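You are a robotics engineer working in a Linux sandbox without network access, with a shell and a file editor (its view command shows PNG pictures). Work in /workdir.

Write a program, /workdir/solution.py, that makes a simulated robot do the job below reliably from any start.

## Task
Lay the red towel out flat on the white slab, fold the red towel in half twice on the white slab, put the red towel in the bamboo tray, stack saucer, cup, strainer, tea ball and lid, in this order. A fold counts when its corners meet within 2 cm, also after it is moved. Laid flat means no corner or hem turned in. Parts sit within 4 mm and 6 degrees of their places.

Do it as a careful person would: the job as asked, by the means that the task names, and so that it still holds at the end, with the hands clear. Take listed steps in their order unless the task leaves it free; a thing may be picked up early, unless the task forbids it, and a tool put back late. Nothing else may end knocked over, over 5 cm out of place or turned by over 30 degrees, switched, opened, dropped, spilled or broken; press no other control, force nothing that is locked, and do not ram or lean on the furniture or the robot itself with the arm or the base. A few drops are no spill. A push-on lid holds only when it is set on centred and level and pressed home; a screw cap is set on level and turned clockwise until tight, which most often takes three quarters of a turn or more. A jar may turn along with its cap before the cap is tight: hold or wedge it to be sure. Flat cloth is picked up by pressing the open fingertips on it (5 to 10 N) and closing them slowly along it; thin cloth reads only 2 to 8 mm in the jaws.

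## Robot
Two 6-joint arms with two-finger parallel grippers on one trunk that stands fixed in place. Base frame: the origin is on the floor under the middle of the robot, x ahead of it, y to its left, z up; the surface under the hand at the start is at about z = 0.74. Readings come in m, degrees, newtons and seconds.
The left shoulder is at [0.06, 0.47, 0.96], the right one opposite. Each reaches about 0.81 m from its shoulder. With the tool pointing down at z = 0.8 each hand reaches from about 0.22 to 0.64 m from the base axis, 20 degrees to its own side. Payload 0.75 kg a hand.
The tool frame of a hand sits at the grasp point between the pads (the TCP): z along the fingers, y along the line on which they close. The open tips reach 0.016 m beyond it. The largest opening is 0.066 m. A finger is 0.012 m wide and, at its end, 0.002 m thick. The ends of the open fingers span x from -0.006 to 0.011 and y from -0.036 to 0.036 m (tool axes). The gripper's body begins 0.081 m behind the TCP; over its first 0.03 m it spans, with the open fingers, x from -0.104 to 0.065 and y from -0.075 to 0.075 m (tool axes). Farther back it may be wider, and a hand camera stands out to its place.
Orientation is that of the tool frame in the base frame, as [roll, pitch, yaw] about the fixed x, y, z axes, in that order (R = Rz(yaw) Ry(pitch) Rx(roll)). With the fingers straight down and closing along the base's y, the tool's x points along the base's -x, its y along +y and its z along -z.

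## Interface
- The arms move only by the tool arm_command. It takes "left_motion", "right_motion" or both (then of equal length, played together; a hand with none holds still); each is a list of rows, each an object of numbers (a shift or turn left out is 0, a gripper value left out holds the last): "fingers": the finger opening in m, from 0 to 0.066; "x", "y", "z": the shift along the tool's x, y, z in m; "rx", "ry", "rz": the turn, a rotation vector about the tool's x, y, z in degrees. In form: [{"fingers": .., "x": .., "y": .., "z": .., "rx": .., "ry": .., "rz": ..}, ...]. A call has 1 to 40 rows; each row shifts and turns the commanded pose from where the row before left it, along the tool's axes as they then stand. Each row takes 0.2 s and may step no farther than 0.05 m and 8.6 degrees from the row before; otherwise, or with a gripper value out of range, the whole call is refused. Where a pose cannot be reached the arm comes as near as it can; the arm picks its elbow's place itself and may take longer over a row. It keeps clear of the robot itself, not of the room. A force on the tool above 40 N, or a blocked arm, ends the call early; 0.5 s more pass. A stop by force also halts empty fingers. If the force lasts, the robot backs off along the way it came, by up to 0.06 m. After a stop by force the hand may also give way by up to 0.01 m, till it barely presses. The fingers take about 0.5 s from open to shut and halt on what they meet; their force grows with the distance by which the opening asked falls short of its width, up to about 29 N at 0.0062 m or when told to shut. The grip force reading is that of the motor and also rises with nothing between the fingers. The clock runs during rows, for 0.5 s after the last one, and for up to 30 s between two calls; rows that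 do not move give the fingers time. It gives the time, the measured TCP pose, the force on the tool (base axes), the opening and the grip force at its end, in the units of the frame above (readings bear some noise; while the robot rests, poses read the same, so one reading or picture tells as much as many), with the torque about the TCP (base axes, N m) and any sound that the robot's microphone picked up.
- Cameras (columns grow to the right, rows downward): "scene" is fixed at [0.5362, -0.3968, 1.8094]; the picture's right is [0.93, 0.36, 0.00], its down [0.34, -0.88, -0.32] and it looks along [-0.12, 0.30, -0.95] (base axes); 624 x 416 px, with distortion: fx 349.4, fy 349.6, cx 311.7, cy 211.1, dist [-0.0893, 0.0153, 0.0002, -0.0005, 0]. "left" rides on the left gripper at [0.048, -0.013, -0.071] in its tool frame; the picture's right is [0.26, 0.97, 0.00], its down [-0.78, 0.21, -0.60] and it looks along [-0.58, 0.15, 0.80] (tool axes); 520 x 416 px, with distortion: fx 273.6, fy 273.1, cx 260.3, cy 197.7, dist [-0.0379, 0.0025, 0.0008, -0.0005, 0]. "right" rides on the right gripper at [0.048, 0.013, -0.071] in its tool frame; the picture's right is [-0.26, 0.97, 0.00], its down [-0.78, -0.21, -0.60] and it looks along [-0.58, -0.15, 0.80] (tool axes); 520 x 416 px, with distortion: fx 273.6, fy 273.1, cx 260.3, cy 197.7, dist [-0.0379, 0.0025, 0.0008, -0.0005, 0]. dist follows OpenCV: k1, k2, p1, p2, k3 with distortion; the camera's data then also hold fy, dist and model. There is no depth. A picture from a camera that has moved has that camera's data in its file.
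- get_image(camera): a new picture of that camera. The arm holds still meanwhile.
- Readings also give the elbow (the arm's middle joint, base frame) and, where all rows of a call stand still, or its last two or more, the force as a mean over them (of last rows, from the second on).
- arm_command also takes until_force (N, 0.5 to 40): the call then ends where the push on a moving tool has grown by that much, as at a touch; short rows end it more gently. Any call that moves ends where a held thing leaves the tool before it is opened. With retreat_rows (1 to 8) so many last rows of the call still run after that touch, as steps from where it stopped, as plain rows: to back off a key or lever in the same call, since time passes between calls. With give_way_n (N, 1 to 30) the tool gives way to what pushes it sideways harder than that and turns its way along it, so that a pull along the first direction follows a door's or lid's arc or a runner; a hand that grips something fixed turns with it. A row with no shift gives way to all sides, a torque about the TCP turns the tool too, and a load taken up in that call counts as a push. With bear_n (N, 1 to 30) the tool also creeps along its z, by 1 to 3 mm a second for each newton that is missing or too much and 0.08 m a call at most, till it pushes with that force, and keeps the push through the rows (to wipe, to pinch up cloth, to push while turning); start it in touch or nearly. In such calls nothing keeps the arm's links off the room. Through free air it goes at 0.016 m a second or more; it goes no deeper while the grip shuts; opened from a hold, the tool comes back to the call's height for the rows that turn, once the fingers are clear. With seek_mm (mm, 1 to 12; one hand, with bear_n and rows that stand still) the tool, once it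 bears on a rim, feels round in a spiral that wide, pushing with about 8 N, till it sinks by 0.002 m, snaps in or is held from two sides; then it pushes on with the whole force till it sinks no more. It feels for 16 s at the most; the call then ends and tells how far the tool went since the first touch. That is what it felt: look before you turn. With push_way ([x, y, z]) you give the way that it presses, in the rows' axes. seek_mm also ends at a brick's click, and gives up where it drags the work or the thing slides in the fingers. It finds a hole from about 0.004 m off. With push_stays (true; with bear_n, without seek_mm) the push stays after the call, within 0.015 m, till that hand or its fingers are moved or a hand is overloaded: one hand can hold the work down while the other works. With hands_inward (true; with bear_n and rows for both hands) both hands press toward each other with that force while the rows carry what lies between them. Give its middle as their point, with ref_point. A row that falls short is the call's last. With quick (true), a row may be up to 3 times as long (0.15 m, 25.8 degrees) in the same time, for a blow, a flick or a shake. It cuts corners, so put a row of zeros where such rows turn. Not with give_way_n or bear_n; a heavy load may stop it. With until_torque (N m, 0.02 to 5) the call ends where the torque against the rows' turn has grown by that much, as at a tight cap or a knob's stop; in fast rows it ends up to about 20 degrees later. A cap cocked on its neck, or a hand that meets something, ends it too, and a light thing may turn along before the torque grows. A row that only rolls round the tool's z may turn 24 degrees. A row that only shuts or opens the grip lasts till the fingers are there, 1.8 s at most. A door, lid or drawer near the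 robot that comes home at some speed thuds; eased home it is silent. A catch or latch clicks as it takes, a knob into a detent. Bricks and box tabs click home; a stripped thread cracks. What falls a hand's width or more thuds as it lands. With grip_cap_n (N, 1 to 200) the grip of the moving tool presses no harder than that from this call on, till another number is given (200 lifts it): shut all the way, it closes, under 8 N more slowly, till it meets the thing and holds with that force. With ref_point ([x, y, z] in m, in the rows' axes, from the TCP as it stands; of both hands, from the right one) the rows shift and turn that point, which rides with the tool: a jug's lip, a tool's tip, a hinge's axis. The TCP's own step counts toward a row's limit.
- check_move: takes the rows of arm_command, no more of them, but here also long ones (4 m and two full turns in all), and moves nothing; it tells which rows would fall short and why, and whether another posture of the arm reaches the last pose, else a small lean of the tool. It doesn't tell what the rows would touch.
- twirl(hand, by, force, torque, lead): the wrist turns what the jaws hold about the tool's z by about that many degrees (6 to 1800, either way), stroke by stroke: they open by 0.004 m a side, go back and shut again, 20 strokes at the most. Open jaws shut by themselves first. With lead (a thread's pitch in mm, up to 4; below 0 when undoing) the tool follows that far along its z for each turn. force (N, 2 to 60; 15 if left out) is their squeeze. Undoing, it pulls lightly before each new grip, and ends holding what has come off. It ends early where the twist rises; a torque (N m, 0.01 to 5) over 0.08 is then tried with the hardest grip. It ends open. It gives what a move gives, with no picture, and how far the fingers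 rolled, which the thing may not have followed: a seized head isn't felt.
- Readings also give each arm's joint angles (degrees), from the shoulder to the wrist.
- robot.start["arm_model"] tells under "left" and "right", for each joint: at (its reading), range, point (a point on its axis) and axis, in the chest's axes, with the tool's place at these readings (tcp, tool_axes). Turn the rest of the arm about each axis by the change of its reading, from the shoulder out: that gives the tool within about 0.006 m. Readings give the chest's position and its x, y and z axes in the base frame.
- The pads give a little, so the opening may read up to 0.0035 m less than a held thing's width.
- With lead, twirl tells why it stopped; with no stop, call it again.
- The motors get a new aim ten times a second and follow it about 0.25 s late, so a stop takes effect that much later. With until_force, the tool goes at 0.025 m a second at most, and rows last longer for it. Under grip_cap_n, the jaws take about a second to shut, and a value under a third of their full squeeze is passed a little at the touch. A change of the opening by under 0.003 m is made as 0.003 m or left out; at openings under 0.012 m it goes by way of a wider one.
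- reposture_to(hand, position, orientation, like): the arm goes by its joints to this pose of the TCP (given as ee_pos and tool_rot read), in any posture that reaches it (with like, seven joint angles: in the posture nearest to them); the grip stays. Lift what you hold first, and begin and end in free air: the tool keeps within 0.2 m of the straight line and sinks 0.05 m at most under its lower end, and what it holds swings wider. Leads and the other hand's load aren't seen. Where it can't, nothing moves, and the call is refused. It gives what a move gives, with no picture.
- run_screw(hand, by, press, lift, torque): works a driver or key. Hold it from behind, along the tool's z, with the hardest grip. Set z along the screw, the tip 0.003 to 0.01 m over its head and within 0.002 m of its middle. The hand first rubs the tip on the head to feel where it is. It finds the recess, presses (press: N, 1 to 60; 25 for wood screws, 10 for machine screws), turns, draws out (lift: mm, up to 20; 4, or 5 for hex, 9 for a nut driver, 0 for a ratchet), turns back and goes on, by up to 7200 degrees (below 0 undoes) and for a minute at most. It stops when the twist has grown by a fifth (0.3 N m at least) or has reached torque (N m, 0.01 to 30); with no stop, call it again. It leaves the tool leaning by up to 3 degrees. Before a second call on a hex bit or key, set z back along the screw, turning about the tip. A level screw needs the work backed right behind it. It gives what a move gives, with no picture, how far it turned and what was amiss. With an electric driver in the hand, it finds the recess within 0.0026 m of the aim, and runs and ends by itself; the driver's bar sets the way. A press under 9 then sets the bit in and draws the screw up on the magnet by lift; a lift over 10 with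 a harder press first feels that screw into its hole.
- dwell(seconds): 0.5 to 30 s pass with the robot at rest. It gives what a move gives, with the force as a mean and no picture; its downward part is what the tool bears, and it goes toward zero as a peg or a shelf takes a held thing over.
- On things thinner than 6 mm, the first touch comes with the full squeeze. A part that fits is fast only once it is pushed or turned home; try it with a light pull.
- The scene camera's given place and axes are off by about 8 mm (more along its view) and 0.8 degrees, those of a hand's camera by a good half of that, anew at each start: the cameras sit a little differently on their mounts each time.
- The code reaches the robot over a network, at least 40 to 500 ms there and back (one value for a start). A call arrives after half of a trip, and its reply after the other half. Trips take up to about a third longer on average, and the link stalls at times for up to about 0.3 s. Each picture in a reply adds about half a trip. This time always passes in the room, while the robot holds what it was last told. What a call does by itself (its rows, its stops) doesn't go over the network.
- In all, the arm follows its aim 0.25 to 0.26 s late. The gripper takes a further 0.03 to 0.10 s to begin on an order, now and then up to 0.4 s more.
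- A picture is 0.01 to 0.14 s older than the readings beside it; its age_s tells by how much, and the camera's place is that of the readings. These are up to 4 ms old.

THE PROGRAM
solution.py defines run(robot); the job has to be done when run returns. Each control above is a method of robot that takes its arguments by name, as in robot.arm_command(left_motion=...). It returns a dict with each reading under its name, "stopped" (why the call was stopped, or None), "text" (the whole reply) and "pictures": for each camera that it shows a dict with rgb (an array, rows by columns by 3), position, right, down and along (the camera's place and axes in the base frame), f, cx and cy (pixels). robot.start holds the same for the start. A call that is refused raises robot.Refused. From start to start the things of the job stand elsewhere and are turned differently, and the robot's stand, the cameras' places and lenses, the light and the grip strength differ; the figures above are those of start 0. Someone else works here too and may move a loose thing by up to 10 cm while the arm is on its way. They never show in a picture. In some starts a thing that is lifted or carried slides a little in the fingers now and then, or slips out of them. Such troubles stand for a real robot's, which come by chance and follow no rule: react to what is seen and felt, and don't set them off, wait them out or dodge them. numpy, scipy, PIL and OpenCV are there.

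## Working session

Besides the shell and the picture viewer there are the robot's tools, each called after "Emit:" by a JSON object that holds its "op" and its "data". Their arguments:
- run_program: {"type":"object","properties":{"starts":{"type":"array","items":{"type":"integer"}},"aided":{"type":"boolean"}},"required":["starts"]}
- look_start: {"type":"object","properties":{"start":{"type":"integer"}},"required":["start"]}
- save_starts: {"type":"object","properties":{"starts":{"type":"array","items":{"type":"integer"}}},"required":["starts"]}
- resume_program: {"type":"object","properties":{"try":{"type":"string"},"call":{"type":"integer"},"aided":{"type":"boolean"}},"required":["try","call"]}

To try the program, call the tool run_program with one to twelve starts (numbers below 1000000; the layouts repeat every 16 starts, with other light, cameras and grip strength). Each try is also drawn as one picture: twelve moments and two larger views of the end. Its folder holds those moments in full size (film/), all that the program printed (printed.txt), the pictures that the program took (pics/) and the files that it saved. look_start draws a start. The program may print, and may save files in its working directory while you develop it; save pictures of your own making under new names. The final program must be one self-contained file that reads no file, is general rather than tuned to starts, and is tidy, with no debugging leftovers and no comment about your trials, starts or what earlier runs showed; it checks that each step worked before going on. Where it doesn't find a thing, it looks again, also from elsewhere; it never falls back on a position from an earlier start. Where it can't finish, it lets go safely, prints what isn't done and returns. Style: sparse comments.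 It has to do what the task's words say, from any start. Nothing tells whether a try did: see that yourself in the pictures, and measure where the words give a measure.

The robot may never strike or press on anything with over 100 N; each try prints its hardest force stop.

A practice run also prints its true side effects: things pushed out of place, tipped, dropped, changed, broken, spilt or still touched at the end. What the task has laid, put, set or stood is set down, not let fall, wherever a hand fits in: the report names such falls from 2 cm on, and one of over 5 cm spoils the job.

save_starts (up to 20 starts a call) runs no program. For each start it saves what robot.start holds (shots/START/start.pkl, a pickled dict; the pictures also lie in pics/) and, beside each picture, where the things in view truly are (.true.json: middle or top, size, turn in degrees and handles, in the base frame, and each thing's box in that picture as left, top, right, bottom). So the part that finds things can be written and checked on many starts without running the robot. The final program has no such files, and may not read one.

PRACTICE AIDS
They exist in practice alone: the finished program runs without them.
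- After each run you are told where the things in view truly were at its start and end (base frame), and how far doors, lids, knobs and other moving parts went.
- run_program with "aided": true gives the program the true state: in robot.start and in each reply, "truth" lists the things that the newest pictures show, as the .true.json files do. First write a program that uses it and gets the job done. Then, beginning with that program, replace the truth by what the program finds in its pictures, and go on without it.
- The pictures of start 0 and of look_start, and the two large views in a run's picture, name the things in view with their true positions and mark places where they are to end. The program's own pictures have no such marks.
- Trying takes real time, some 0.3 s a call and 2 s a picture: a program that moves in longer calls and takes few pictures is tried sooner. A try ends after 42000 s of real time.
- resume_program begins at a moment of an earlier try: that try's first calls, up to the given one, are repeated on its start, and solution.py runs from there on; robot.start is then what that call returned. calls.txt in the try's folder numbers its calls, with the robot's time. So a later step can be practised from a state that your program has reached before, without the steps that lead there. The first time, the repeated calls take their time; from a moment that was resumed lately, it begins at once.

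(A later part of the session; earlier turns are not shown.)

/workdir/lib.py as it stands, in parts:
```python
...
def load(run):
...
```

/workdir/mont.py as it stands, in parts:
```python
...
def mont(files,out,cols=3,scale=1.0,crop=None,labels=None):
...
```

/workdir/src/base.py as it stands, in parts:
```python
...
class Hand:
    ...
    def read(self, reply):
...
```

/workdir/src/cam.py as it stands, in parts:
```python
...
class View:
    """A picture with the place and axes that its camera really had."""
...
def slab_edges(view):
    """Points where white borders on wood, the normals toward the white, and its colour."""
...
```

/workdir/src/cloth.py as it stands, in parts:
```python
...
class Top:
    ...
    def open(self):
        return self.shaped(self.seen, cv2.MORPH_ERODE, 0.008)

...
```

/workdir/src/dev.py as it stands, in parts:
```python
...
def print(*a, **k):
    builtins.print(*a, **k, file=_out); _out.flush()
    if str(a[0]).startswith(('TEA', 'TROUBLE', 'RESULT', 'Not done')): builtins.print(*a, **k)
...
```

```bash
cd /workdir; cat src/fold.py; cat src/main.py
```

```text
# ---------------------------------------------------------------- folding

ASLANT = -50.0      # heading of the strip for the second fold
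TOWARD = -95.0      # heading in which the packet is drawn into the tray


def folded(rig, top, size, yaw, leeway=0.0):
    """The towel as it lies, if it has this size all along its sides."""
    sheet = Sheet(top, size, yaw)
    least, most = {STRIP: ([[-0.0045], [-0.001]], [[0.0105], [0.014]]), PACKET: ([[-0.01], [-0.005]], [[0.0115], [0.0135]])}[size]
    good = np.all(np.maximum(least - sheet.excess, sheet.excess - most) < leeway + rig.leeway)
    print('CHECK', good, (sheet.excess * 1000).round().astype(int).tolist()); t = layers(rig, 'FOLD', sheet.middle, sheet.yaw, False) #D
    if not good:
        raise Slip
    return sheet


def first_fold(rig, corners):
    """Pinches the towel up at the middles of its short edges and lays it down toward the robot. Gives the strip."""
    ridge = across(rig, corners[:2].mean(0), corners[2:].mean(0))
    layers(rig, 'flat', ridge.middle, ridge.yaw) #D
    ridge.take()
    ridge.hang(0.125, 30)
    ridge.lay([0.355, ridge.middle[1]], 180.0, 0.12, (45, 30, 25, ROLL))
    ridge.release()
    return folded(rig, stand_back(rig, 0.005), STRIP, 0.0)


def take_middle(rig, strip):
    """Turns the strip till both hands can pinch it up across its middle. Where they miss a layer, it is drawn smooth again."""
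    centre = at([min(near_hem(rig) + 0.168, 0.456), -0.095], rig.table)
    for k, ahead in enumerate(V['es']):
        for _ in range(3):
            if abs(strip.yaw - ASLANT) > 4 or dist(strip.middle, centre) > 0.017:
                strip = turn_strip(rig, strip, centre, ASLANT)
        layers(rig, 'spun', strip.middle + ahead * direction(strip.yaw - 90), strip.yaw - 90, False); print('   excess', (strip.excess * 1000).round().astype(int).tolist()) #D
        ridge = Ridge(rig, strip.middle + ahead * direction(strip.yaw - 90), strip.yaw - 90, {rig.left: 0.015 - SHORT / 4, rig.right: SHORT / 4 - 0.024}, 32)
        if ridge.pinch_both(0.005) and k:
            return ridge
        ridge.spread(0.045, 0.005)
        strip = Sheet(stand_back(rig, 0.004), STRIP, ASLANT)
    raise Slip


def second_fold(rig, strip):
    """Lifts the strip by its middle and lays it down with the fold left standing."""
    ridge = take_middle(rig, strip)
    ridge.tighten(0.003)
    ridge.tools = {h: tool(90 * h.side, 36) for h in rig.hands}
    ridge.lead([(0, 0.035, 0)])
    ridge.show('raised', [rig.right]) #D
    ridge.hang(0.178, 28)
    ridge.middle, ridge.yaw = at([0.35, min(-0.01, rig.border - 0.2)], rig.table), -172.0
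    ridge.lead([(-0.15, 0.225, 0), (-0.02, 0.225, -35)], 0.02)      # bent to and fro, the layers hang close together
    ridge.lay(ridge.middle, ridge.yaw, 0.188, (50, 31, 18, 4), 0.011)
    ridge.show('laid', []) #D
    ridge.wheel((0.12, 0.064), -112.0, 0.014)
    ridge.show('steered', []) #D
    ridge.move([(gap / 2, 0.014, 0, gap) for gap in (0.012, 0.03, 0.05)] + [(0.025, 0.08, 0, 0.05)], step=0.012, free=False)
    ridge.show('freed', [rig.right]) #D
    folded(rig, stand_back(rig, 0.005), PACKET, ridge.yaw)
    return ridge


def stow(rig, ridge):
    """Takes the packet by its raised fold and draws it into the tray over the near rim."""
    centre, yaw = find_tray(rig)
    ridge = Ridge(rig, ridge.middle - 0.006 * direction(ridge.yaw), ridge.yaw, {rig.right: 0.0})
    path = [astride(0.8 * gap, 0.004, gap) for gap in np.linspace(0.048, 0.012, 6)]
    for _ in range(3):
        ridge.move([astride(0.046, height, 0.048) for height in (0.07, 0.015)])
        rig.settle([rig.right], 0.002)
        ridge.move([astride(0.046, 0.004, 0.048)], step=0.005, free=False)
        ridge.show('before') #D
        ridge.move(path, step=0.006, free=False)
        ridge.move([astride(0.002, 0.006, 0)] * 2, free=False)
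        ridge.show('shut'); print('   grip', rig.right.grip) #D
        if holds(rig.right):
            break
        ridge.middle = ridge.middle - 0.006 * direction(ridge.yaw)
    squeeze(rig, [rig.right])
    ridge.steer(centre - 0.2 * direction(yaw), yaw, (0.02, 0.035, 0.05, 0.05), ROLL)
    ridge.show('entry') #D
    ridge.middle = centre
    ridge.lead([(-0.04, 0.05, ROLL), (0.02, 0.04, ROLL), (0.08, 0.014, ROLL)])
    ridge.show('down') #D
    ridge.middle = centre + 0.08 * direction(yaw) + 0.008 * UP
    ridge.release()
    rig.go({rig.right: (*carry(rig.right, centre + [-0.08, 0.035, 0.25], -22, 0), OPEN)}, rest=1)
    folded(rig, with_towel(Top(rig.look(rig.right), centre + 0.012 * UP, 0.2, 0.001)), PACKET, yaw, 0.0025)


# ---------------------------------------------------------------- the job

def put_towel_away(rig):
    """Lays the towel flat, folds and stows it, and starts over whenever a step has not come out well."""
    was_flat = False
    for attempt in range(16):
        if rig.last['clock'] > LIMIT: break #D
        folded_before, was_flat, rig.leeway = was_flat, False, 0.0003 * attempt
        try:
            slide_tray(rig, aside(rig), 0.025)
            corners = flatten(rig, folded_before or attempt % 3 == 2)
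            t = truth(rig, reply=rig.seen); print('FLAT', t and t['lies_open'], t and t['top_z'], rig.last['clock']) #D
            was_flat = True
            return stow(rig, second_fold(rig, first_fold(rig, corners)))
        except MISHAPS:
            failed(rig) #D
            put_down(rig)
    raise Trouble('it did not come out neatly folded')


def return_tray(rig):
    if rig.tray_home:
        slide_tray(rig, rig.tray_home, 0.012)
        layers(rig, 'RESULT', *rig.tray_home, False) #D
    park(rig, [rig.right])


def let_go_safely(rig):
    try:
        if rig.left.load:
            set_down(rig, rig.left, rig.left.load[0].home)
        put_down(rig)
    except MISHAPS:
        rig.left.load = None
        rig.fingers(rig.hands, OPEN)


def run(robot):
    rig = Rig(robot)
    rig = RIG #D
    steps = [(survey, 4, 'finding the slab, and with it the whole job'), (put_towel_away, 1, 'folding the towel into the tray'),
             (return_tray, 3, 'putting the tray back'), (stack, 3, 'stacking the tea things'), (park, 1, 'clearing the hands')]
    for step, tries, what in steps:
        for _ in range(tries):
            try:
                step(rig)
                break
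            except MISHAPS as trouble:
                failed(rig) #D
                reason = str(trouble) or 'something slipped'
                let_go_safely(rig)
        else:
            print(f'Not done: {what} ({reason}).')
            if step is survey:
                return
```

```bash
cd /workdir; cat src/cam.py; cat lib.py; cat src/e62.py; cat src/e64.py; tail -30 runs/181_start122/mine.txt; ls runs/181_start122; cat q9.py q10.py q11.py | head -120
```

```text
# ---------------------------------------------------------------- cameras

class View:
    """A picture with the place and axes that its camera really had."""

    def __init__(self, picture, hand=None):
        self.rgb, self.hand = picture['rgb'], hand
        self.K = np.array([[picture['f'], 0, picture['cx']], [0, picture.get('fy', picture['f']), picture['cy']], [0, 0, 1.0]])
        self.lens = np.array(picture.get('dist', np.zeros(5)), float)
        u, _, v = np.linalg.svd(np.array([picture['right'], picture['down'], picture['along']], float).T)
        self.p, self.R = np.array(picture['position'], float), u @ v
        self.f = self.K[0, 0]

    def pixels(self, points):
        c = (np.asarray(points, float) - self.p) @ self.R
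        depth = np.where(c[..., 2] > 1e-3, c[..., 2], np.nan)
        x, y = c[..., 0] / depth, c[..., 1] / depth
        k1, k2, p1, p2, k3 = self.lens
        r = x * x + y * y
        r = np.where(r < 2.5, r, np.nan)
        s = 1 + r * (k1 + r * (k2 + r * k3))
        u, v = x * s + 2 * p1 * x * y + p2 * (r + 2 * x * x), y * s + p1 * (r + 2 * y * y) + 2 * p2 * x * y
        return np.nan_to_num(np.stack([u * self.K[0, 0] + self.K[0, 2], v * self.K[1, 1] + self.K[1, 2]], -1), nan=-1e4)

    def sights(self, pixels):
        """Lines of sight in the camera's own axes."""
        pixels = np.asarray(pixels, float).reshape(-1, 1, 2)
        if not len(pixels):
            return np.zeros((0, 3))
        stop = (cv2.TERM_CRITERIA_COUNT, 20, 0)
        flat = cv2.undistortPointsIter(pixels, self.K, self.lens, None, None, stop).reshape(-1, 2)
        return np.c_[flat, np.ones(len(flat))]

    def on_plane(self, pixels, z):
        rays = self.sights(pixels) @ self.R.T
        return self.p + rays * ((z - self.p[2]) / np.minimum(rays[:, 2], -1e-3))[:, None]

    def within(self, pixels, margin=2):
        h, w = self.rgb.shape[:2]
        return np.all((pixels >= margin) & (pixels <= np.array([w, h]) - 1 - margin), -1)


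def sample(image, pixels):
    pixels = np.asarray(pixels, float)
    if image.ndim == 3:
        return np.stack([sample(image[..., k], pixels) for k in range(image.shape[2])], -1)
    return ndimage.map_coordinates(image, [pixels[..., 1], pixels[..., 0]], order=1, mode='nearest')


def edge_points(image, least):
    """Sub-pixel edge points of a smooth one-channel image, with normals toward the brighter side."""
    gx, gy = cv2.Sobel(image, cv2.CV_32F, 1, 0) / 8, cv2.Sobel(image, cv2.CV_32F, 0, 1) / 8
    size = np.hypot(gx, gy)
    ys, xs = np.nonzero(size[4:-4, 4:-4] > least)
    ys, xs = ys + 4, xs + 4
    points, mid = np.c_[xs, ys].astype(float), size[ys, xs]
    normals = np.c_[gx[ys, xs], gy[ys, xs]] / mid[:, None]
    back, front = sample(size, points - normals), sample(size, points + normals)
    crest = (mid >= back) & (mid > front)
    shift = 0.5 * (back - front) / np.minimum(back - 2 * mid + front, -1e-6)
    return (points + shift[:, None] * normals)[crest], normals[crest]


def bamboo(rgb):
    r, g, b = np.moveaxis(rgb, -1, 0)
    return (g - b > 1.02 * (r - g)) & (g - b > 0.15 * g) & (r > 0.98 * g) & (r > 0.3)


def slab_edges(view):
    """Points where white borders on wood, the normals toward the white, and its colour."""
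    rgb = cv2.GaussianBlur(view.rgb.astype(np.float32), (0, 0), 1.0) + 1
    points, normals = edge_points(np.ascontiguousarray(rgb[..., 2]), 7)
    white, wood = sample(rgb, points + 5 * normals), sample(rgb, points - 3.5 * normals)
    r, g, b = (wood / white).T
    keep = (white[:, 2] > 100) & (white[:, 0] < 1.3 * white[:, 2]) & (wood[:, 0] > 55)
    keep &= (r > 1.3 * b) & (r < 2.6 * b) & (r > 1.15 * g) & (r < 1.7 * g) & (g > 1.1 * b)
    if keep.any() and np.median(white[keep]) > 250:     # overexposed white hides the colour cast, but the wood shows it
        white[:, 1] *= np.clip(np.percentile((1.8 * g / (0.8 * r + b))[keep], 40), 1, 1.04)
    for way in (3.5, 6, 9, 13, 18):
        keep &= ~bamboo(sample(rgb, points - way * normals) / white)
    return points[keep], normals[keep], white[keep] - 1


def rectangle(centre, yaw, size, z):
    """Corners, counter-clockwise from the near right one."""
    signs = np.array([[-1, -1], [1, -1], [1, 1], [-1, 1]]) * np.asarray(size) / 2
    return at(centre, z) + np.c_[signs, np.zeros(4)] @ about_z(yaw).T


def find_slab(view, z):
    """Rough centre and yaw of the slab: its edge points vote for them."""
    points, normals, _ = slab_edges(view)
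    spots = view.on_plane(points, z)[:, :2]
    along = view.on_plane(points + normals[:, ::-1] * [1, -1], z)[:, :2] - spots
    inward = view.on_plane(points + normals, z)[:, :2] - spots
    across = along[:, ::-1] * [1, -1] / np.linalg.norm(along, axis=1)[:, None]
    across *= np.sign(np.sum(across * inward, 1))[:, None]
    grid = np.stack(np.meshgrid(np.arange(0.2, 0.8, 0.008), np.arange(-0.4, 0.4, 0.008)), -1).reshape(-1, 2)
    best = (0, None, 0)
    for yaw in np.radians(np.arange(-20, 21, 2)):
        axes, votes = about_z(yaw)[:2, :2], np.zeros(len(grid))
        local, facing, centres = spots @ axes, across @ axes, grid @ axes
        for k in (0, 1):
            for sign in (-1, 1):
                own = local[facing[:, k] * -sign > 0.95][::2]
                near = np.abs(own[:, k] - centres[:, k, None] - sign * SLAB[k] / 2) < 0.008
                near &= np.abs(own[:, 1 - k] - centres[:, 1 - k, None]) < SLAB[1 - k] / 2
                votes += np.sqrt(near.sum(1))
        if votes.max() > best[0]:
            best = (votes.max(), grid[votes.argmax()], yaw)
    return best[1:] if best[0] > 10 else None


def off_line(p, R, sights, a, b):
    """Angle by which each sight misses the line from a to b, and the line's normal in the picture."""
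    normal = R.T @ np.cross(b - p, a - p)
    normal /= np.hypot(normal[0], normal[1])
    return sights @ normal, normal[:2]
import pickle,json,time,sys
exec(''.join(open(f'src/{n}.py').read() for n in 'base cam calib cloth towel ridge flat tray parts'.split()))
np.set_printoptions(precision=4, suppress=True, linewidth=200)
from mont import mont
def load(run):
    D=pickle.load(open(f'runs/{run}/log.pkl','rb')); S=D['state']
    for d in D['pics']:
        if d['pic']['rgb'].ndim<3: d['pic']['rgb']=cv2.imdecode(d['pic']['rgb'],1)
        if 'p' in d:
            v=View(d['pic']); v.p,v.R=d['p'],d['R']; v.white=S['white'][d['cam']]; v.clear=np.ones(v.rgb.shape[:2],np.uint8); v.hand=d['cam']!='scene'
            if d['cam']!='scene': v.clear[S['hands'][d['cam']][3]]=0
            d['v']=v
    s0=np.array(next(t for t in D['start0']['truth'] if t['name']=='white slab')['top'])
    D['mine']=lambda p:(np.array(p)-s0)@about_z(S['slab_yaw']).T+S['slab']
    D['T']={t['name']:t for d in D['pics'][::-1] for t in d['truth'] or []}
    return D

LIMIT, HARD, TEA = 1100, 1600, 0
class Stop(BaseException): pass
_sb = stand_back
def stand_back(rig, *a):
    if rig.last['clock'] > HARD and not a: raise Stop
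    return _sb(rig, *a)
_stack = stack
def stack(rig):
    if rig.last['clock'] < TEA or CUP.home is not None: _stack(rig)
_run = run
def run(robot):
    global RIG
    dog = threading.Timer(8000, lambda: (save(start=robot.start, start0=rig.start0, state=keep(rig)), os._exit(3))); dog.daemon = True; dog.start()
    rig = RIG = Rig(robot); rig.start0 = robot.start
    try:
        _run(robot); rig.look(None, 'end')
        if robot.start.get('truth') and LID.placed: tea_report(rig)
    except Stop: print('STOP')
    finally: save(start=robot.start, start0=rig.start0, state=keep(rig))

def job(rig):
    resume(rig, '166')
    strip = Sheet(stand_back(rig, 0.004), STRIP, ASLANT)
    V.update(variant())
    try:
        ridge = second_fold(rig, strip, 0.001)
        if V.get('stow'): stow(rig, ridge)
    except Slip: failed(rig)
FAILED Trouble('the cameras could not be matched to the slab') ['survey 544', 'calibrate 510'] 24.2
FAILED Trouble('the cameras could not be matched to the slab') ['survey 544', 'calibrate 510'] 50.9
FAILED Trouble('the cameras could not be matched to the slab') ['survey 544', 'calibrate 510'] 77.4
FAILED Trouble('the cameras could not be matched to the slab') ['survey 544', 'calibrate 510'] 104.0
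Not done: finding the slab, and with it the whole job (the cameras could not be matched to the slab).
calls.txt
film
film.png
log.pkl
mine.txt
pics
printed.txt
solution.py
exec(open('lib.py').read())
import glob
fs=sorted(glob.glob('runs/177_start108/pics/*.png'))[3:16]
ims=[]
for f in fs:
    class V: pass
    v=V(); v.rgb=cv2.imread(f)[...,::-1]
    p,n=slab_edges(v); im=v.rgb[...,::-1].copy()
    for q in p: cv2.circle(im,tuple(int(a) for a in q),1,(255,0,0),-1)
    ims.append(im[:,-520:] if 'scene' not in f else im[:,52:572])
mont(ims,'v/m.png',5,0.6,labels=[f[-14:] for f in fs])
exec(open('lib.py').read())
for f,pts in (('008_left',dict(wood=(440,150),wood2=(330,260),bamboo=(310,305),rim=(300,290),cloth=(350,60),slab=(200,100),finger=(60,260))),('019_left',dict(wood=(300,200),wood2=(480,110),bamboo=(220,180))),('012_left',dict(wood=(280,340),wood2=(80,40),bamboo=(110,310))),('005_right',dict(wood=(200,260),bamboo=(180,130),slab=(330,100)))):
    im=cv2.GaussianBlur(cv2.imread(f'runs/177_start108/pics/{f}.png')[...,::-1].astype(np.float32),(0,0),1.5)
    print(f,{k:(im[p[1],p[0]].round().tolist(),round(float((im[p[1],p[0],1]-im[p[1],p[0],2])/(im[p[1],p[0],0]-im[p[1],p[0],1]+1e-3)),2)) for k,p in pts.items()})
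import glob
W=[]
for f in sorted(glob.glob('runs/1[67]*/log.pkl')):
    try: S=pickle.load(open(f,'rb'))
    except: continue
    for cam in ('left','right','scene'):
        d=next((d for d in S['pics'][:13] if d['cam']==cam),None)
        if d is None or d['tag']!='survey': continue
        class V: rgb=cv2.imdecode(d['pic']['rgb'],1)
        p,n=slab_edges(V); w=np.median(sample(V.rgb.astype(np.float32),p-6*n),0); wh=S['state']['white'][cam]; r,g,b=w/wh
        W.append((round(float(w[0])),f[5:-8],cam,len(p),round(float((g-b)/(r-g)),2),round(float(r/b),2),round(float(r/g),2)))
print(len(W)); [print(w) for w in sorted(W)[-8:]]
exec(open('lib.py').read())
import glob
class R: pass
def pic(f): return dict(json.load(open(f[:-3]+'json')),rgb=np.ascontiguousarray(cv2.imread(f)[...,::-1]))
D=pickle.load(open('runs/174_start92/log.pkl','rb')); r=R(); r.start=D['start0']; rig=Rig(r)
fs=sorted(glob.glob('runs/177_start108/pics/*.png'))[3:16]
scene=View(pic(fs[0])); shots=[]
for f in fs[1:]:
    h=rig.left if 'left' in f else rig.right; v=View(pic(f),h)
    v0=View(D['start0']['pictures'][h.name]); _,_,tcp,Rt=h.links(h.q); mp,mR=Rt.T@(v0.p-tcp),Rt.T@v0.R
    Rn=v.R@mR.T; shots.append((v,h.inverse(v.p-Rn@mp+Rn@TIP,Rn,np.array([0,0,1,0,1.,0]))))
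calibrate(rig,scene,shots); print(rig.slab,rig.report[2],np.median(abs(rig.report[1])),rig.white)
ims=[]
for h in rig.hands:
    im=next(v for v,_ in shots if v.hand is h).rgb[...,::-1].copy(); im[h.fingers,2]=255; ims.append(im)
v=shots[2][0]; h=v.hand; h.q=shots[2][1]; rig.place(v); top=Top(v,np.array([0.6,0.2,0.745]),0.208,0.001); im=np.clip(top.rgb*225,0,255).astype(np.uint8)[...,::-1].copy(); im[top.cloth,1]=255; ims.append(cv2.resize(im,(520,416)))
mont(ims,'v/m.png',3,0.7)
for run in ('165_start45','160_start3','177_start111','173_start88','161_start35','174_start93'):
    D=load(run); r=R(); r.start=D['start0']; rig=Rig(r); H={h.name:h for h in rig.hands}
    calibrate(rig,View(D['pics'][0]['pic']),[(View(d['pic'],H[d['cam']]),d['q'][d['cam']]) for d in D['pics'][1:13]])
    S=D['state']; print(run,(rig.slab-S['slab'])*1000,[(rig.white[h]/S['white'][h.name if h else 'scene']).round(3).tolist() for h in rig.white],[round(h.fingers.sum()/S['hands'][h.name][3].sum(),2) for h in rig.hands])
```

```bash
cd /workdir; cat src/base.py; cat src/dev.py
```

```text
from functools import cached_property

import numpy as np
import cv2
from scipy import ndimage
from scipy.spatial.transform import Rotation as Rot

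TIP = np.array([0.003, 0.0, 0.016])     # middle of the fingertips, tool axes
UPPER, FORE, WRIST = np.array([0.0595, 0.0, 0.3]), 0.3, 0.2
LOW = np.radians([-170, -100, 24, -170, 16, -172])
HIGH = np.radians([170, 68, 174, 170, 123, 172])
BAND = np.radians([0.12, 0.7, 0.4, 0.25, 0.22, 0.15])      # how far friction holds a joint behind its order
STIFF = np.array([45.0, 160, 140, 12, 35, 12])              # N m a radian
BODY_BALLS = [(x, y, -0.089, 0.017) for x in (-0.014, 0.014) for y in (-0.06, -0.03, 0, 0.03, 0.06)] + \
             [(-0.085, 0, -0.115, 0.031), (-0.045, 0, -0.125, 0.02), (0, 0, -0.125, 0.032), (0, 0, -0.16, 0.032)]
FINGER_BALLS = [(0.003, 0.001, 0.011, 0.006), (0.002, 0.005, -0.004, 0.011), (0.001, 0.008, -0.027, 0.018), (0, 0.008, -0.055, 0.027)]
SHUT_FINGERS = np.array([(x, s * y, z) for s in (-1, 1) for xs, y, z in (((-2, 9), 4, 16), ((-12, 14), 17, -14), ((-28, 26), 42, -45)) for x in xs]) / 1000
OPEN = 0.066
SLAB = (0.4, 0.5)
UP = np.array([0.0, 0.0, 1.0])


class Trouble(Exception):
    pass


class Slip(Exception):
    pass


MISHAPS = (Slip, Trouble, ValueError, IndexError, TypeError, cv2.error)     # the last ones come of pictures that show too little


# ---------------------------------------------------------------- geometry

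def unit(v):
    v = np.asarray(v, float)
    return v / max(np.linalg.norm(v), 1e-9)


def dist(a, b):
    return float(np.linalg.norm(np.asarray(a)[:2] - np.asarray(b)[:2]))


def heading(v):
    return np.degrees(np.arctan2(v[1], v[0]))


def direction(deg):
    return np.array([np.cos(np.radians(deg)), np.sin(np.radians(deg)), 0.0])


def wrap(angle, period=360.0):
    return (angle + period / 2) % period - period / 2


def at(p, z):
    return np.array([p[0], p[1], z], float)


def about_y(a):
    c, s = np.cos(a), np.sin(a)
    return np.array([[c, 0, s], [0, 1, 0], [-s, 0, c]])


def about_z(a):
    c, s = np.cos(a), np.sin(a)
    return np.array([[c, -s, 0], [s, c, 0], [0, 0, 1]])


def turned(vector):
    return cv2.Rodrigues(np.array(vector, float))[0]


def turn_between(Ra, Rb):
    return Rot.from_matrix(Ra.T @ Rb).as_rotvec()


def tool(yaw, tilt=0.0, spin=0.0):
    """Fingers down, leaning by tilt toward the heading yaw and closing across it, then spun about their own axis."""
    return about_z(np.radians(yaw)) @ about_y(np.radians(180 - tilt)) @ about_z(np.radians(spin))


# ---------------------------------------------------------------- arms

class Hand:
    """Poses are those of the fingertips' middle; joint vectors are in radians, without the offsets the motors don't see."""

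    def __init__(self, name, start):
        self.name, self.side = name, 1.0 if name == 'left' else -1.0
        self.shoulder = np.array(start['chest position'], float) + start['arm_model'][name]['point'][1]
        self.offset, self.shift = np.zeros(6), np.zeros(3)
        self.mount = self.load = None
        self.read(start)
        self.order = self.aim = self.slack = self.q

    def links(self, q):
        upper = about_z(q[0]) @ about_y(q[1])
        fore = upper @ about_y(q[2])
        R = fore @ about_z(q[3]) @ about_y(q[4]) @ about_z(q[5])
        elbow = self.shoulder + self.shift + upper @ UPPER
        wrist = elbow + FORE * fore[:, 2]
        return elbow, wrist, wrist + WRIST * R[:, 2], R

    def forward(self, q):
        _, _, tcp, R = self.links(q)
        return tcp + R @ TIP, R

    def inverse(self, tip, R, near):
        w = tip - R @ TIP - WRIST * R[:, 2] - self.shoulder - self.shift
        upper, crook = np.linalg.norm(UPPER), np.arctan2(UPPER[0], UPPER[2])
        bend = np.arccos(np.clip((w @ w - upper ** 2 - FORE ** 2) / (2 * upper * FORE), -1, 1))
        rise = np.arctan2(np.hypot(w[0], w[1]), w[2]) - np.arctan2(FORE * np.sin(bend), upper + FORE * np.cos(bend))
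        arm = [np.arctan2(w[1], w[0]), rise - crook, bend + crook]
        M = (about_z(arm[0]) @ about_y(arm[1] + arm[2])).T @ R
        a, b, c = np.arctan2(M[1, 2], M[0, 2]), np.arccos(np.clip(M[2, 2], -1, 1)), np.arctan2(M[2, 1], -M[2, 0])
        return near + wrap(np.array(arm + [a, b, c]) - near, 2 * np.pi)

    def read(self, reply):
        n, s = self.name, -self.side
        j = reply[n + '_joint angles']
        R = Rot.from_euler('xyz', reply[n + '_tool_rot'], degrees=True).as_matrix()
        rough = np.radians([s * j[0], j[1], j[3], s * j[4], j[5], s * j[6]])
        fine = self.inverse(reply[n + '_ee_pos'] + self.shift + R @ TIP, R, rough)
        self.q = fine if np.abs(fine - rough).max() < 0.01 else rough
        self.gap, self.grip = reply[n + '_finger_gap'], reply[n + '_grip_force']
        self.force = np.array(reply[n + '_ft_force'], float) #D

    def order_for(self, aim, gain=1.0):
        """The order that brings the joints to aim: friction holds each a dead band behind its order, at slack."""
        change = aim - self.slack
        moves = np.abs(change) > 0.15 * BAND
        self.slack = np.where(moves, self.slack + change, self.slack)
        self.order = np.where(moves, self.slack + np.sign(change) * BAND - (1 - gain) * change, self.order)
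        self.aim = aim
        return self.order

    def row(self, a, b):
        (_, _, p, R), (_, _, p2, R2) = self.links(a), self.links(b)
        return [*map(float, R.T @ (p2 - p)), *map(float, np.degrees(turn_between(R, R2)))]

    def pushing(self, q, force):
        """The aim at which the soft joints push with this force where the fingertips are held up at q."""
        tip = self.forward(q)[0]
        return q + np.array([(self.forward(q + 1e-4 * e)[0] - tip) @ force for e in np.eye(6)]) / 1e-4 / STIFF

    @property
    def pose(self):
        return self.forward(self.q + self.offset)

    @property
    def tip(self):
        return self.pose[0]

    @property
    def goal(self):
        return self.forward(self.aim + self.offset)

    def bearing(self, p):
        return heading(np.asarray(p)[:2] - self.shoulder[:2])

    def reaches(self, tip, R, spare=0.0):
        q = self.inverse(np.asarray(tip, float), R, np.array([0, 0, 1, 0, 1.0, 0]))
        return bool(np.all(q > LOW + np.radians(spare)) and np.all(q < HIGH - np.radians(spare)))

    def tilt_for(self, tip, yaw, wish=0.0):
        """The tilt nearest to wish with which tip is reached with ease, or None."""
        tilts = sorted(np.arange(-45.0, 80.0), key=lambda t: abs(t - wish))
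        return next((t for t in tilts if self.reaches(tip, tool(yaw, t), 4)), None)

    def lean(self, tip, yaw=None, wish=0.0):
        yaw = self.bearing(tip) if yaw is None else yaw
        tilt = self.tilt_for(tip, yaw, wish)
        if tilt is None:
            raise Trouble(f'the {self.name} hand does not reach {np.round(tip, 2)}')
        return tool(yaw, tilt)

    def ease(self, tip, R, spare=4.0):
        """R, leant toward or away from the shoulder by as little as the reach needs."""
        axis = np.cross(direction(self.bearing(tip)), UP)
        for tilt in sorted(np.radians(np.arange(-60.0, 80.0, 2)), key=abs):
            if self.reaches(tip, turned(tilt * axis) @ R, spare):
                return turned(tilt * axis) @ R
        raise Trouble(f'the {self.name} hand does not reach {np.round(tip, 2)}')

    def balls(self, tip, R, gap=OPEN):
        """Centres and radii of balls that fill the hand and the forearm."""
        fingers = [(x, s * (gap / 2 + y), z, r) for s in (-1, 1) for x, y, z, r in FINGER_BALLS]
        own = np.array(BODY_BALLS + fingers + [(0.05, -0.013 * self.side, -0.073, 0.017)])
        elbow, wrist, tcp, _ = self.links(self.inverse(np.asarray(tip, float), R, np.array([0, 0, 1, 0, 1.0, 0])))
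        return np.r_[tcp + own[:, :3] @ R.T, np.linspace(wrist, elbow, 7)], np.r_[own[:, 3], [0.035] * 7]


def space(a, b):
    """Least distance between two sets of balls."""
    return float((np.linalg.norm(a[0][:, None] - b[0], axis=2) - a[1][:, None] - b[1]).min())


class Rig:
    def __init__(self, robot):
        self.robot = robot
        self.left, self.right = Hand('left', robot.start), Hand('right', robot.start)
        self.hands = (self.left, self.right)
        self.last = robot.start
        self.table = 0.74
        self.scene = self.slab = self.slab_yaw = self.border = self.tray_home = None
        self.white, self.leeway = {}, 0.0

    def command(self, **arguments):
        """True if all rows were played."""
        try:
            self.last = self.robot.arm_command(**arguments)
        except self.robot.Refused:
            print('!! refused', sys.exc_info()[1]) #D
            return False
        for h in self.hands:
            h.read(self.last)
        return not (self.last['stopped'] or 'short by' in self.last['text'])

    def spacing(self, steps):
        states = {h: steps.get(h, (h.q, None)) for h in self.hands}
        return space(*(h.balls(*h.forward(q + h.offset), opening or h.gap) for h, (q, opening) in states.items()))

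    def send(self, tracks, free=True, gain=1.0, **options):
        """tracks: hand -> [(joints, opening)], one a row. True if all rows were played."""
        rows, longest = {h: [] for h in tracks}, np.array([0.045, 7.8]) * (3.28 if options.get('quick') else 1)
        if min(self.spacing(dict(zip(tracks, steps))) for steps in zip(*tracks.values())) < min(self.spacing({}) - 0.004, 0):
            raise Trouble('the hands would meet')
        for steps in zip(*tracks.values()):
            before = {h: h.order for h in tracks}
            moves = {h: h.order_for(aim, gain) - before[h] for h, (aim, _) in zip(tracks, steps)}
            for n in range(1, 200):
                parts = [[h.row(before[h] + moves[h] * k / n, before[h] + moves[h] * (k + 1) / n) for k in range(n)] for h in tracks]
                if np.all(np.linalg.norm(np.reshape(parts, (-1, 2, 3)), axis=2) < longest):
                    break
            for h, own, (_, opening) in zip(tracks, parts, steps):
                grip = {} if opening is None else {'fingers': float(np.clip(opening, 0, OPEN))}
                rows[h] += [dict(zip(('x', 'y', 'z', 'rx', 'ry', 'rz'), row), **grip) for row in own]
        played = all(self.command(**{h.name + '_motion': r[k:k + 40] for h, r in rows.items()}, **options) for k in range(0, len(rows[h]), 40))
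        for h in tracks:
            if not played:
                h.order = h.aim = h.slack = h.q
            elif free:
                h.order, h.slack = h.order + h.q - h.slack, h.q
        return played

    def go(self, goals, step=0.03, turn=6.0, rest=0, press=0.0, slant=0.0, **options):
        """goals: hand -> (tip, rotation, opening) or a list of such; None keeps a value. The hands move together."""
        goals = {h: g if isinstance(g, list) else [g] for h, g in goals.items()}
        tracks = {h: [] for h in goals}
        now = {h: h.goal for h in goals}
        for k in range(len(next(iter(goals.values())))):
            legs, n = {}, 1
            for h, g in goals.items():
                tip, R, opening = (tuple(g[k]) + (None, None))[:3]
                tip, R = now[h][0] if tip is None else np.asarray(tip, float), now[h][1] if R is None else R
                legs[h] = (*now[h], tip, turn_between(now[h][1], R), opening)
                n = max(n, np.linalg.norm(tip - now[h][0]) / step, np.degrees(np.linalg.norm(legs[h][3])) / turn)
                now[h] = (tip, R)
            n = int(np.ceil(n - 1e-6))
            for h, (a, Ra, b, w, opening) in legs.items():
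                for i in range(1, n + 1):
                    near, tip = (tracks[h][-1][0] if tracks[h] else h.aim) + h.offset, a + (b - a) * i / n
                    q = h.inverse(tip, h.ease(tip, Ra @ turned(w * i / n), 0), near)
                    tracks[h].append((q - h.offset, opening))
        if press:
            tracks, options['free'] = {h: [(h.pushing(q, press * (slant - UP)), opening) for q, opening in t] for h, t in tracks.items()}, False
        return self.send({h: t + [t[-1]] * rest for h, t in tracks.items()}, **options)

    def settle(self, hands, within=0.0015, tries=3, height=None):
        """Repeats the last aim till the fingertips are there, within that much aside and that height."""
        for _ in range(tries):
            off = [h for h in hands if dist(h.tip, h.goal[0]) > within or abs(h.tip[2] - h.goal[0][2]) > (height or within)]
            if off:
                self.send({h: [(h.aim, None)] * 2 for h in off}, gain=0.5)

    def fingers(self, hands, opening, **options):
        """Moves only the fingers, and waits till they stand."""
        for _ in range(6):
            before = [h.gap for h in hands]
            self.command(**{h.name + '_motion': [{'fingers': float(opening)}] for h in hands}, **options)
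            if all(abs(h.gap - gap) < 0.0004 or abs(h.gap - opening) < 0.001 for h, gap in zip(hands, before)):
                break

    def picture(self, camera):
        return self.robot.get_image(camera=camera)['pictures'][camera]

    def look(self, hand=None):
        return self.place(View(self.picture(hand.name if hand else 'scene'), hand))

    def place(self, view):
        hand = view.hand
        if self.scene is None:
            return view
        view.white = self.white[hand]
        view.clear = np.ones(view.rgb.shape[:2], np.uint8)
        if hand:
            _, _, tcp, R = hand.links(hand.q + hand.offset)
            view.p, view.R = tcp + R @ hand.mount[0], R @ hand.mount[1]
            if hand.gap > 0.02:
                view.clear[hand.fingers] = 0
            else:
                cv2.fillConvexPoly(view.clear, cv2.convexHull(view.pixels(tcp + SHUT_FINGERS @ R.T).astype(np.int32)), 0)
        else:
            view.p, view.R = self.scene
        return view

import pickle
np.set_printoptions(precision=4, suppress=True, linewidth=200)
LOG, MOVES = [], []
def truth(rig, name='red towel', reply=None):
    for t in (reply or rig.last).get('truth') or []:
        if t['name'] == name: return t
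import sys
_look = Rig.look
def look(self, hand=None, tag=None):
    if tag is None:
        f, names = sys._getframe(1), []
        while f and len(names) < 8:
            if not f.f_code.co_name.startswith('<'): names.append(f.f_code.co_name)
            f = f.f_back
        tag = next(n for n in names if n not in ('overview', 'stand_back', 'hover', 'see_end', 'look_past'))
    else: names = ['']
    v = _look(self, hand); LOG[-1].update(p=v.p, R=v.R, tag=tag, table=self.table)
    if names[0] == 'overview': tell(self, '%s #%d' % (tag, len(LOG) - 1))
    return v
Rig.look = look
def picture(self, cam):
    self.seen = self.robot.get_image(camera=cam); pic = self.seen['pictures'][cam]
    LOG.append(dict(tag='', cam=cam, pic=dict(pic, rgb=cv2.imencode('.jpg', pic['rgb'], [cv2.IMWRITE_JPEG_QUALITY, 93, cv2.IMWRITE_JPEG_SAMPLING_FACTOR, cv2.IMWRITE_JPEG_SAMPLING_FACTOR_444])[1]), truth=self.seen.get('truth'), q={h.name: h.q.copy() for h in self.hands}, gap={h.name: h.gap for h in self.hands}, off={h.name: h.offset.copy() for h in self.hands}, clock=self.last['clock'], call=len(MOVES)))
    return pic
Rig.picture = picture
_send = Rig.send
def send(self, tracks, **o):
    n = len(next(iter(tracks.values())))
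    least = min(space(*(h.balls(*h.forward((tracks[h][k][0] if h in tracks else h.q) + h.offset), (tracks[h][k][1] if h in tracks else None) or h.gap) for h in self.hands)) for k in range(n - 1, -1, -2))
    if least < 0.012: print('!! hands %.0f mm apart' % (least * 1000), self.last['clock'])
    ok = _send(self, tracks, **o)
    MOVES.append({h.name: dict(aim=h.aim.copy(), goal=h.goal[0], order=h.order.copy(), q=h.q.copy(), F=h.force.copy(), gap=h.gap, moved=h in tracks, tip=h.tip) for h in self.hands} | dict(ok=ok, stopped=self.last['stopped'], clock=self.last['clock'], text=self.last['text'], n=len(next(iter(tracks.values()))), o=o))
    if not ok and not o.get('until_force') and 'held thing' not in str(self.last['stopped']): print('!! call not played', self.last['clock'], self.last['stopped'], [l for l in self.last['text'].split('\n') if 'short' in l])
    return ok
Rig.send = send
def state(rig, tag, h=None):
    s = '%-8s t=%.0f ' % (tag, rig.last['clock'])
    for k in ([h] if h else rig.hands):
        s += '%s %s gap %.4f F %s | ' % (k.name[0], k.tip, k.gap, k.force)
    print(s)
def towel(rig, tag, show=True):
    rig.look(None, tag)
    t = truth(rig, reply=rig.seen)
    if t and show: print('  towel', tag, t['own_corners'], t['lies_open'], t['top_z'], {k: v for k, v in t.items() if k not in ('name', 'centre', 'corners', 'own_corners', 'lies_open', 'top_z', 'box')} or '')
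    return t
def save(**extra):
    pickle.dump(dict(pics=LOG, moves=MOVES, **extra), open('log.pkl', 'wb'))

def mine(rig, p):
    s = np.array(truth(rig, 'white slab', rig.start0)['top'])
    return (np.array(p) - s) @ about_z(rig.slab_yaw).T + rig.slab
def corners_now(rig, tag, show=True):
    t = towel(rig, tag, False); c = mine(rig, t['own_corners'])
    if show: print('  towel', tag, (c * 1000).round().astype(int).tolist(), t['lies_open'], t['top_z'])
    return c
def keep(rig):
    return dict(border=rig.border, table=rig.table, slab=rig.slab, slab_yaw=rig.slab_yaw, scene=rig.scene, hands={h.name: (h.offset, h.shift, h.mount, getattr(h, "fingers", None)) for h in rig.hands},
                white={h.name if h else 'scene': w for h, w in rig.white.items()})
def resume(rig, run):
    if len(run) == 3:
        import glob
        key = lambda st: np.round(st['pictures']['scene']['position'] if 'scene' in st.get('pictures', {}) else rig.robot.get_image(camera='scene')['pictures']['scene']['position'], 4).tolist()
        me = key({})
        run = next(d.split('/')[-2] for d in glob.glob(f'/workdir/runs/{run}_start*/log.pkl') if key(pickle.load(open(d, 'rb'))['start0']) == me)
    S = pickle.load(open(f'/workdir/runs/{run}/log.pkl', 'rb'))
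    rig.start0 = S.get('start0', S['start']); S = S['state']
    rig.table, rig.slab, rig.slab_yaw, rig.scene = S['table'], S['slab'], S['slab_yaw'], S['scene']
    rig.white = {None: S['white']['scene']}; rig.border = S.get('border') or rig.slab[1] + 0.24
    for h in rig.hands:
        h.offset, h.shift, h.mount, h.fingers = S['hands'][h.name]; rig.white[h] = S['white'][h.name]

def run(robot):
    dog = threading.Timer(float(open('/workdir/dog.txt').read()), lambda: (save(start=robot.start, start0=rig.start0, state=keep(rig)), os._exit(3))); dog.daemon = True; dog.start()
    rig = Rig(robot); rig.start0 = robot.start
    try: job(rig)
    except Trouble as e: print('TROUBLE', e)
    finally: save(start=robot.start, start0=rig.start0, state=keep(rig))

def variant():
    lines = open('/workdir/variant.txt').read().strip().split('\n')
    open('/workdir/variant.txt', 'w').write('\n'.join(lines[1:]) + '\n')
    print('VARIANT', lines[0]); return eval(lines[0])
def spreadof(rig, tag):
    t = towel(rig, tag, False); c = mine(rig, t['own_corners'])
    d = max(dist(a, b) for a in c for b in c)
    print('  %s spread %.0f' % (tag, d * 1000), ((c - at(c.mean(0), rig.table)) * 1000).round().astype(int).tolist(), 'at', c.mean(0)[:2].round(3), t['lies_open'], t['top_z'])
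    return c, mine(rig, t['corners'])
def press_open(rig, hands, to=0.064, force=3):
    down = {h: h.aim for h in hands}
    rig.send({h: [(h.pushing(-force * UP), o) for o in np.linspace(0, to, int(to / 0.008) + 1)] for h in hands}, free=False)
    for h in hands: h.aim = down[h]
    rig.go({h: (h.goal[0] + 0.05 * UP,) for h in hands}, step=0.015)
def audit(rig, path, gap=0.01):
    L, R = rig.hands
    print('  audit', [('' if all(h.reaches(*p[h][:2], 1) for h in p) else 'X', round(space(*(h.balls(*p[h][:2], gap) for h in rig.hands)) * 1000),
          round(min((b[0][:, 2] - b[1])[:14].min() - rig.table for b in (h.balls(*p[h][:2], gap) for h in rig.hands)) * 1000)) for p in path])
    return path
def true_tray(rig):
    rig.look(None, 'tray'); t = truth(rig, 'towel tray', rig.seen)
    return at(mine(rig, t['top']), rig.table), wrap(t['yaw'] + 90 + np.degrees(rig.slab_yaw), 180)
def off_truth(rig, part, foot, axis):
    t = truth(rig, {'saucer': 'green saucer', 'cup': 'green tea cup', 'strainer': 'tea strainer', 'tea ball': 'pressed tea ball', 'lid': 'green cup lid'}[part.name], rig.seen)
    return '' if not t else 'T%s t%d' % (((foot + axis * part.height / 2 - mine(rig, t['centre'])) * 1000).round(1), t['tilt'])
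def tea_report(rig):
    T = {t['name']: t for d in LOG for t in d['truth'] or []}
    c = [np.array(T[n]['centre']) for n in ('green saucer', 'green tea cup', 'tea strainer', 'pressed tea ball', 'green cup lid')]
    print('TEA', [('%.1f' % (dist(c[a], c[b]) * 1000), '%.0f' % ((c[a][2] - c[b][2]) * 1000)) for a, b in ((1, 0), (2, 1), (3, 2), (4, 2))], rig.last['clock'])
import builtins, io
_out = open('mine.txt', 'w')
def print(*a, **k):
    builtins.print(*a, **k, file=_out); _out.flush()
    if str(a[0]).startswith(('TEA', 'TROUBLE', 'RESULT', 'Not done')): builtins.print(*a, **k)
def tell(rig, tag):
    t = truth(rig, reply=rig.seen)
    if t: print('  [%s t=%.0f]' % (tag, rig.last['clock']), ((mine(rig, t['own_corners']) - rig.table * UP) * 1000).round().astype(int).tolist(), 'open', t['lies_open'], 'top', t['top_z'])
    return t

def from_corner(rig, p):
    t = truth(rig, reply=rig.seen)
    if not t: return ''
    d = np.linalg.norm(mine(rig, t['own_corners']) - p, axis=1); return 'T c%d %.0f' % (d.argmin(), d.min() * 1000)
def held_corners(rig):
    if not rig.robot.start.get('truth'): return ''
    rig.look(None, 'taut'); return [from_corner(rig, h.tip) for h in rig.hands]
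import threading, os
def layers(rig, tag, origin, yaw, fresh=True):
    if not rig.robot.start.get('truth') and not rig.seen.get('truth'): return
    if fresh: rig.look(None, tag)
    t = truth(rig, reply=rig.seen)
    if not t: return print('  ', tag, 'hidden')
    c = mine(rig, t['own_corners']); A = np.array([direction(yaw), direction(yaw + 90), UP]).T
    f = lambda p: ((p - at(origin, rig.table)) @ A * 1000).round().astype(int).tolist()
    d = lambda a, b: round(np.linalg.norm(c[a] - c[b]) * 1000)
    print(tag, 't=%.0f' % rig.last['clock'], 'pairs', d(0, 1), d(2, 3), 'cross', d(0, 3), d(1, 2), 'all', max(d(a, b) for a in range(4) for b in range(4)), f(c), *(['hands', f(rig.left.tip), f(rig.right.tip), rig.left.gap, rig.right.gap] if fresh else []))
    return max(v for v in (d(0, 1), d(2, 3), d(0, 3), d(1, 2), 1) if v < 300)
def close_look(rig, tag, middle, yaw, width):
    spots = {h: at(middle + 0.015 * direction(yaw) + h.side * max(width / 2, 0.1) * direction(yaw + 90), rig.table + 0.09) for h in rig.hands}
    rig.go({h: (h.goal[0], h.ease(h.goal[0], tool(yaw)), OPEN) for h in rig.hands}, turn=7)
    rig.go({h: (p, h.ease(p, tool(yaw)), OPEN) for h, p in spots.items()}, rest=1)
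    for h in rig.hands: rig.look(h, tag)
def pile(rig, tag, yaw, fresh=True):
    if not rig.robot.start.get('truth') and not rig.seen.get('truth'): return
    if fresh: rig.look(None, tag)
    t = truth(rig, reply=rig.seen)
    if t:
        c = mine(rig, t['own_corners']); layers(rig, tag, c.mean(0), yaw, False); print('      at', (c.mean(0)[:2] * 1000).round(), 'top', t['top_z'], 'gap', rig.right.gap)
def lowest(rig, h):
    t = truth(rig, reply=rig.seen)
    return t and 'T %.3f' % (h.tip[2] - mine(rig, t['own_corners'])[:, 2].min())
def sides(rig, sheet):
    if dist(*sheet.corners[[0, 3]]) < 0.3: return
    ps = {h: (sheet.corners[k], tool(-90 * h.side + 20 * h.side, 35)) for h, k in zip(rig.hands, (0, 3))}
    rig.go({h: (p - 0.06 * R[:, 2] + 0.02 * UP, h.ease(p, R), OPEN) for h, (p, R) in ps.items() if h is rig.right})
    rig.look(rig.right, 'side')

def fold_views(rig, sheet, floor):
    c = sheet.corners
    if dist(*c[[0, 3]]) > 0.3: hover(rig, {h: c[k] + 0.015 * inward_at(c, k) for h, k in zip(rig.hands, (0, 3))})
    else:
        h = nearer_hand(rig, c[1]); hover(rig, {h: c[1] + 0.015 * inward_at(c, 1)})
    park(rig)
def skew_now(rig, tag, skew):
    t = truth(rig, reply=rig.seen); T = ''
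    if t:
        c = mine(rig, t['own_corners']); c = [c[np.argmax(c @ direction(a))] for a in (45, 135, 225, 315)]
        T = '(%.0f)' % (500 * (dist(c[0], c[2]) - dist(c[1], c[3])))
    print('  ', tag, ('%.0f' % (skew * 1000) if skew else '') + T)
import traceback
LIMIT = 9e9
def failed(rig):
    print('FAILED', repr(sys.exc_info()[1]), [l.split(' in ')[-1] + l.split(',')[1][5:] for l in traceback.format_exc().split('\n') if 'File' in l][1:], rig.last['clock'])
V = dict(es=[0.002, -0.002, 0, 0.002, 0.002])
```

```bash
cd /workdir; cat > q12.py <<'E'
exec(open('lib.py').read())
class R: pass
run=sys.argv[1]
D=pickle.load(open(f'runs/{run}/log.pkl','rb'))
for d in D['pics']: d['pic']['rgb']=cv2.imdecode(d['pic']['rgb'],1)
ims=[]
for d in D['pics'][:13]:
    v=View(d['pic']); p,n,w=slab_edges(v); im=v.rgb[...,::-1].copy()
    for q in p: cv2.circle(im,tuple(int(a) for a in q),1,(255,0,0),-1)
    ims.append(im[:,-520:] if d['cam']!='scene' else im[:,52:572]); print(d['cam'],len(p),np.median(w,0) if len(p) else '')
mont(ims,'v/m.png',5,0.6)
E
python3 q12.py 181_start122
```

```text
scene 1052 [207.9027 198.1057 184.8967]
left 1016 [218.7755 216.0078 198.4206]
right 316 [253.5677 245.4685 215.894 ]
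left 574 [230.2894 228.6626 210.1956]
right 363 [253.3286 234.7205 208.3607]
left 941 [201.3647 197.4364 180.4962]
right 135 [253.4619 222.5731 196.5137]
left 746 [231.005  228.5043 211.5156]
right 1143 [253.613  250.0127 221.0891]
left 764 [200.0176 196.2795 179.5758]
right 159 [253.4117 239.8652 214.1254]
left 779 [190.5165 187.1667 172.0948]
right 100 [253.3133 230.9804 203.3529]
```

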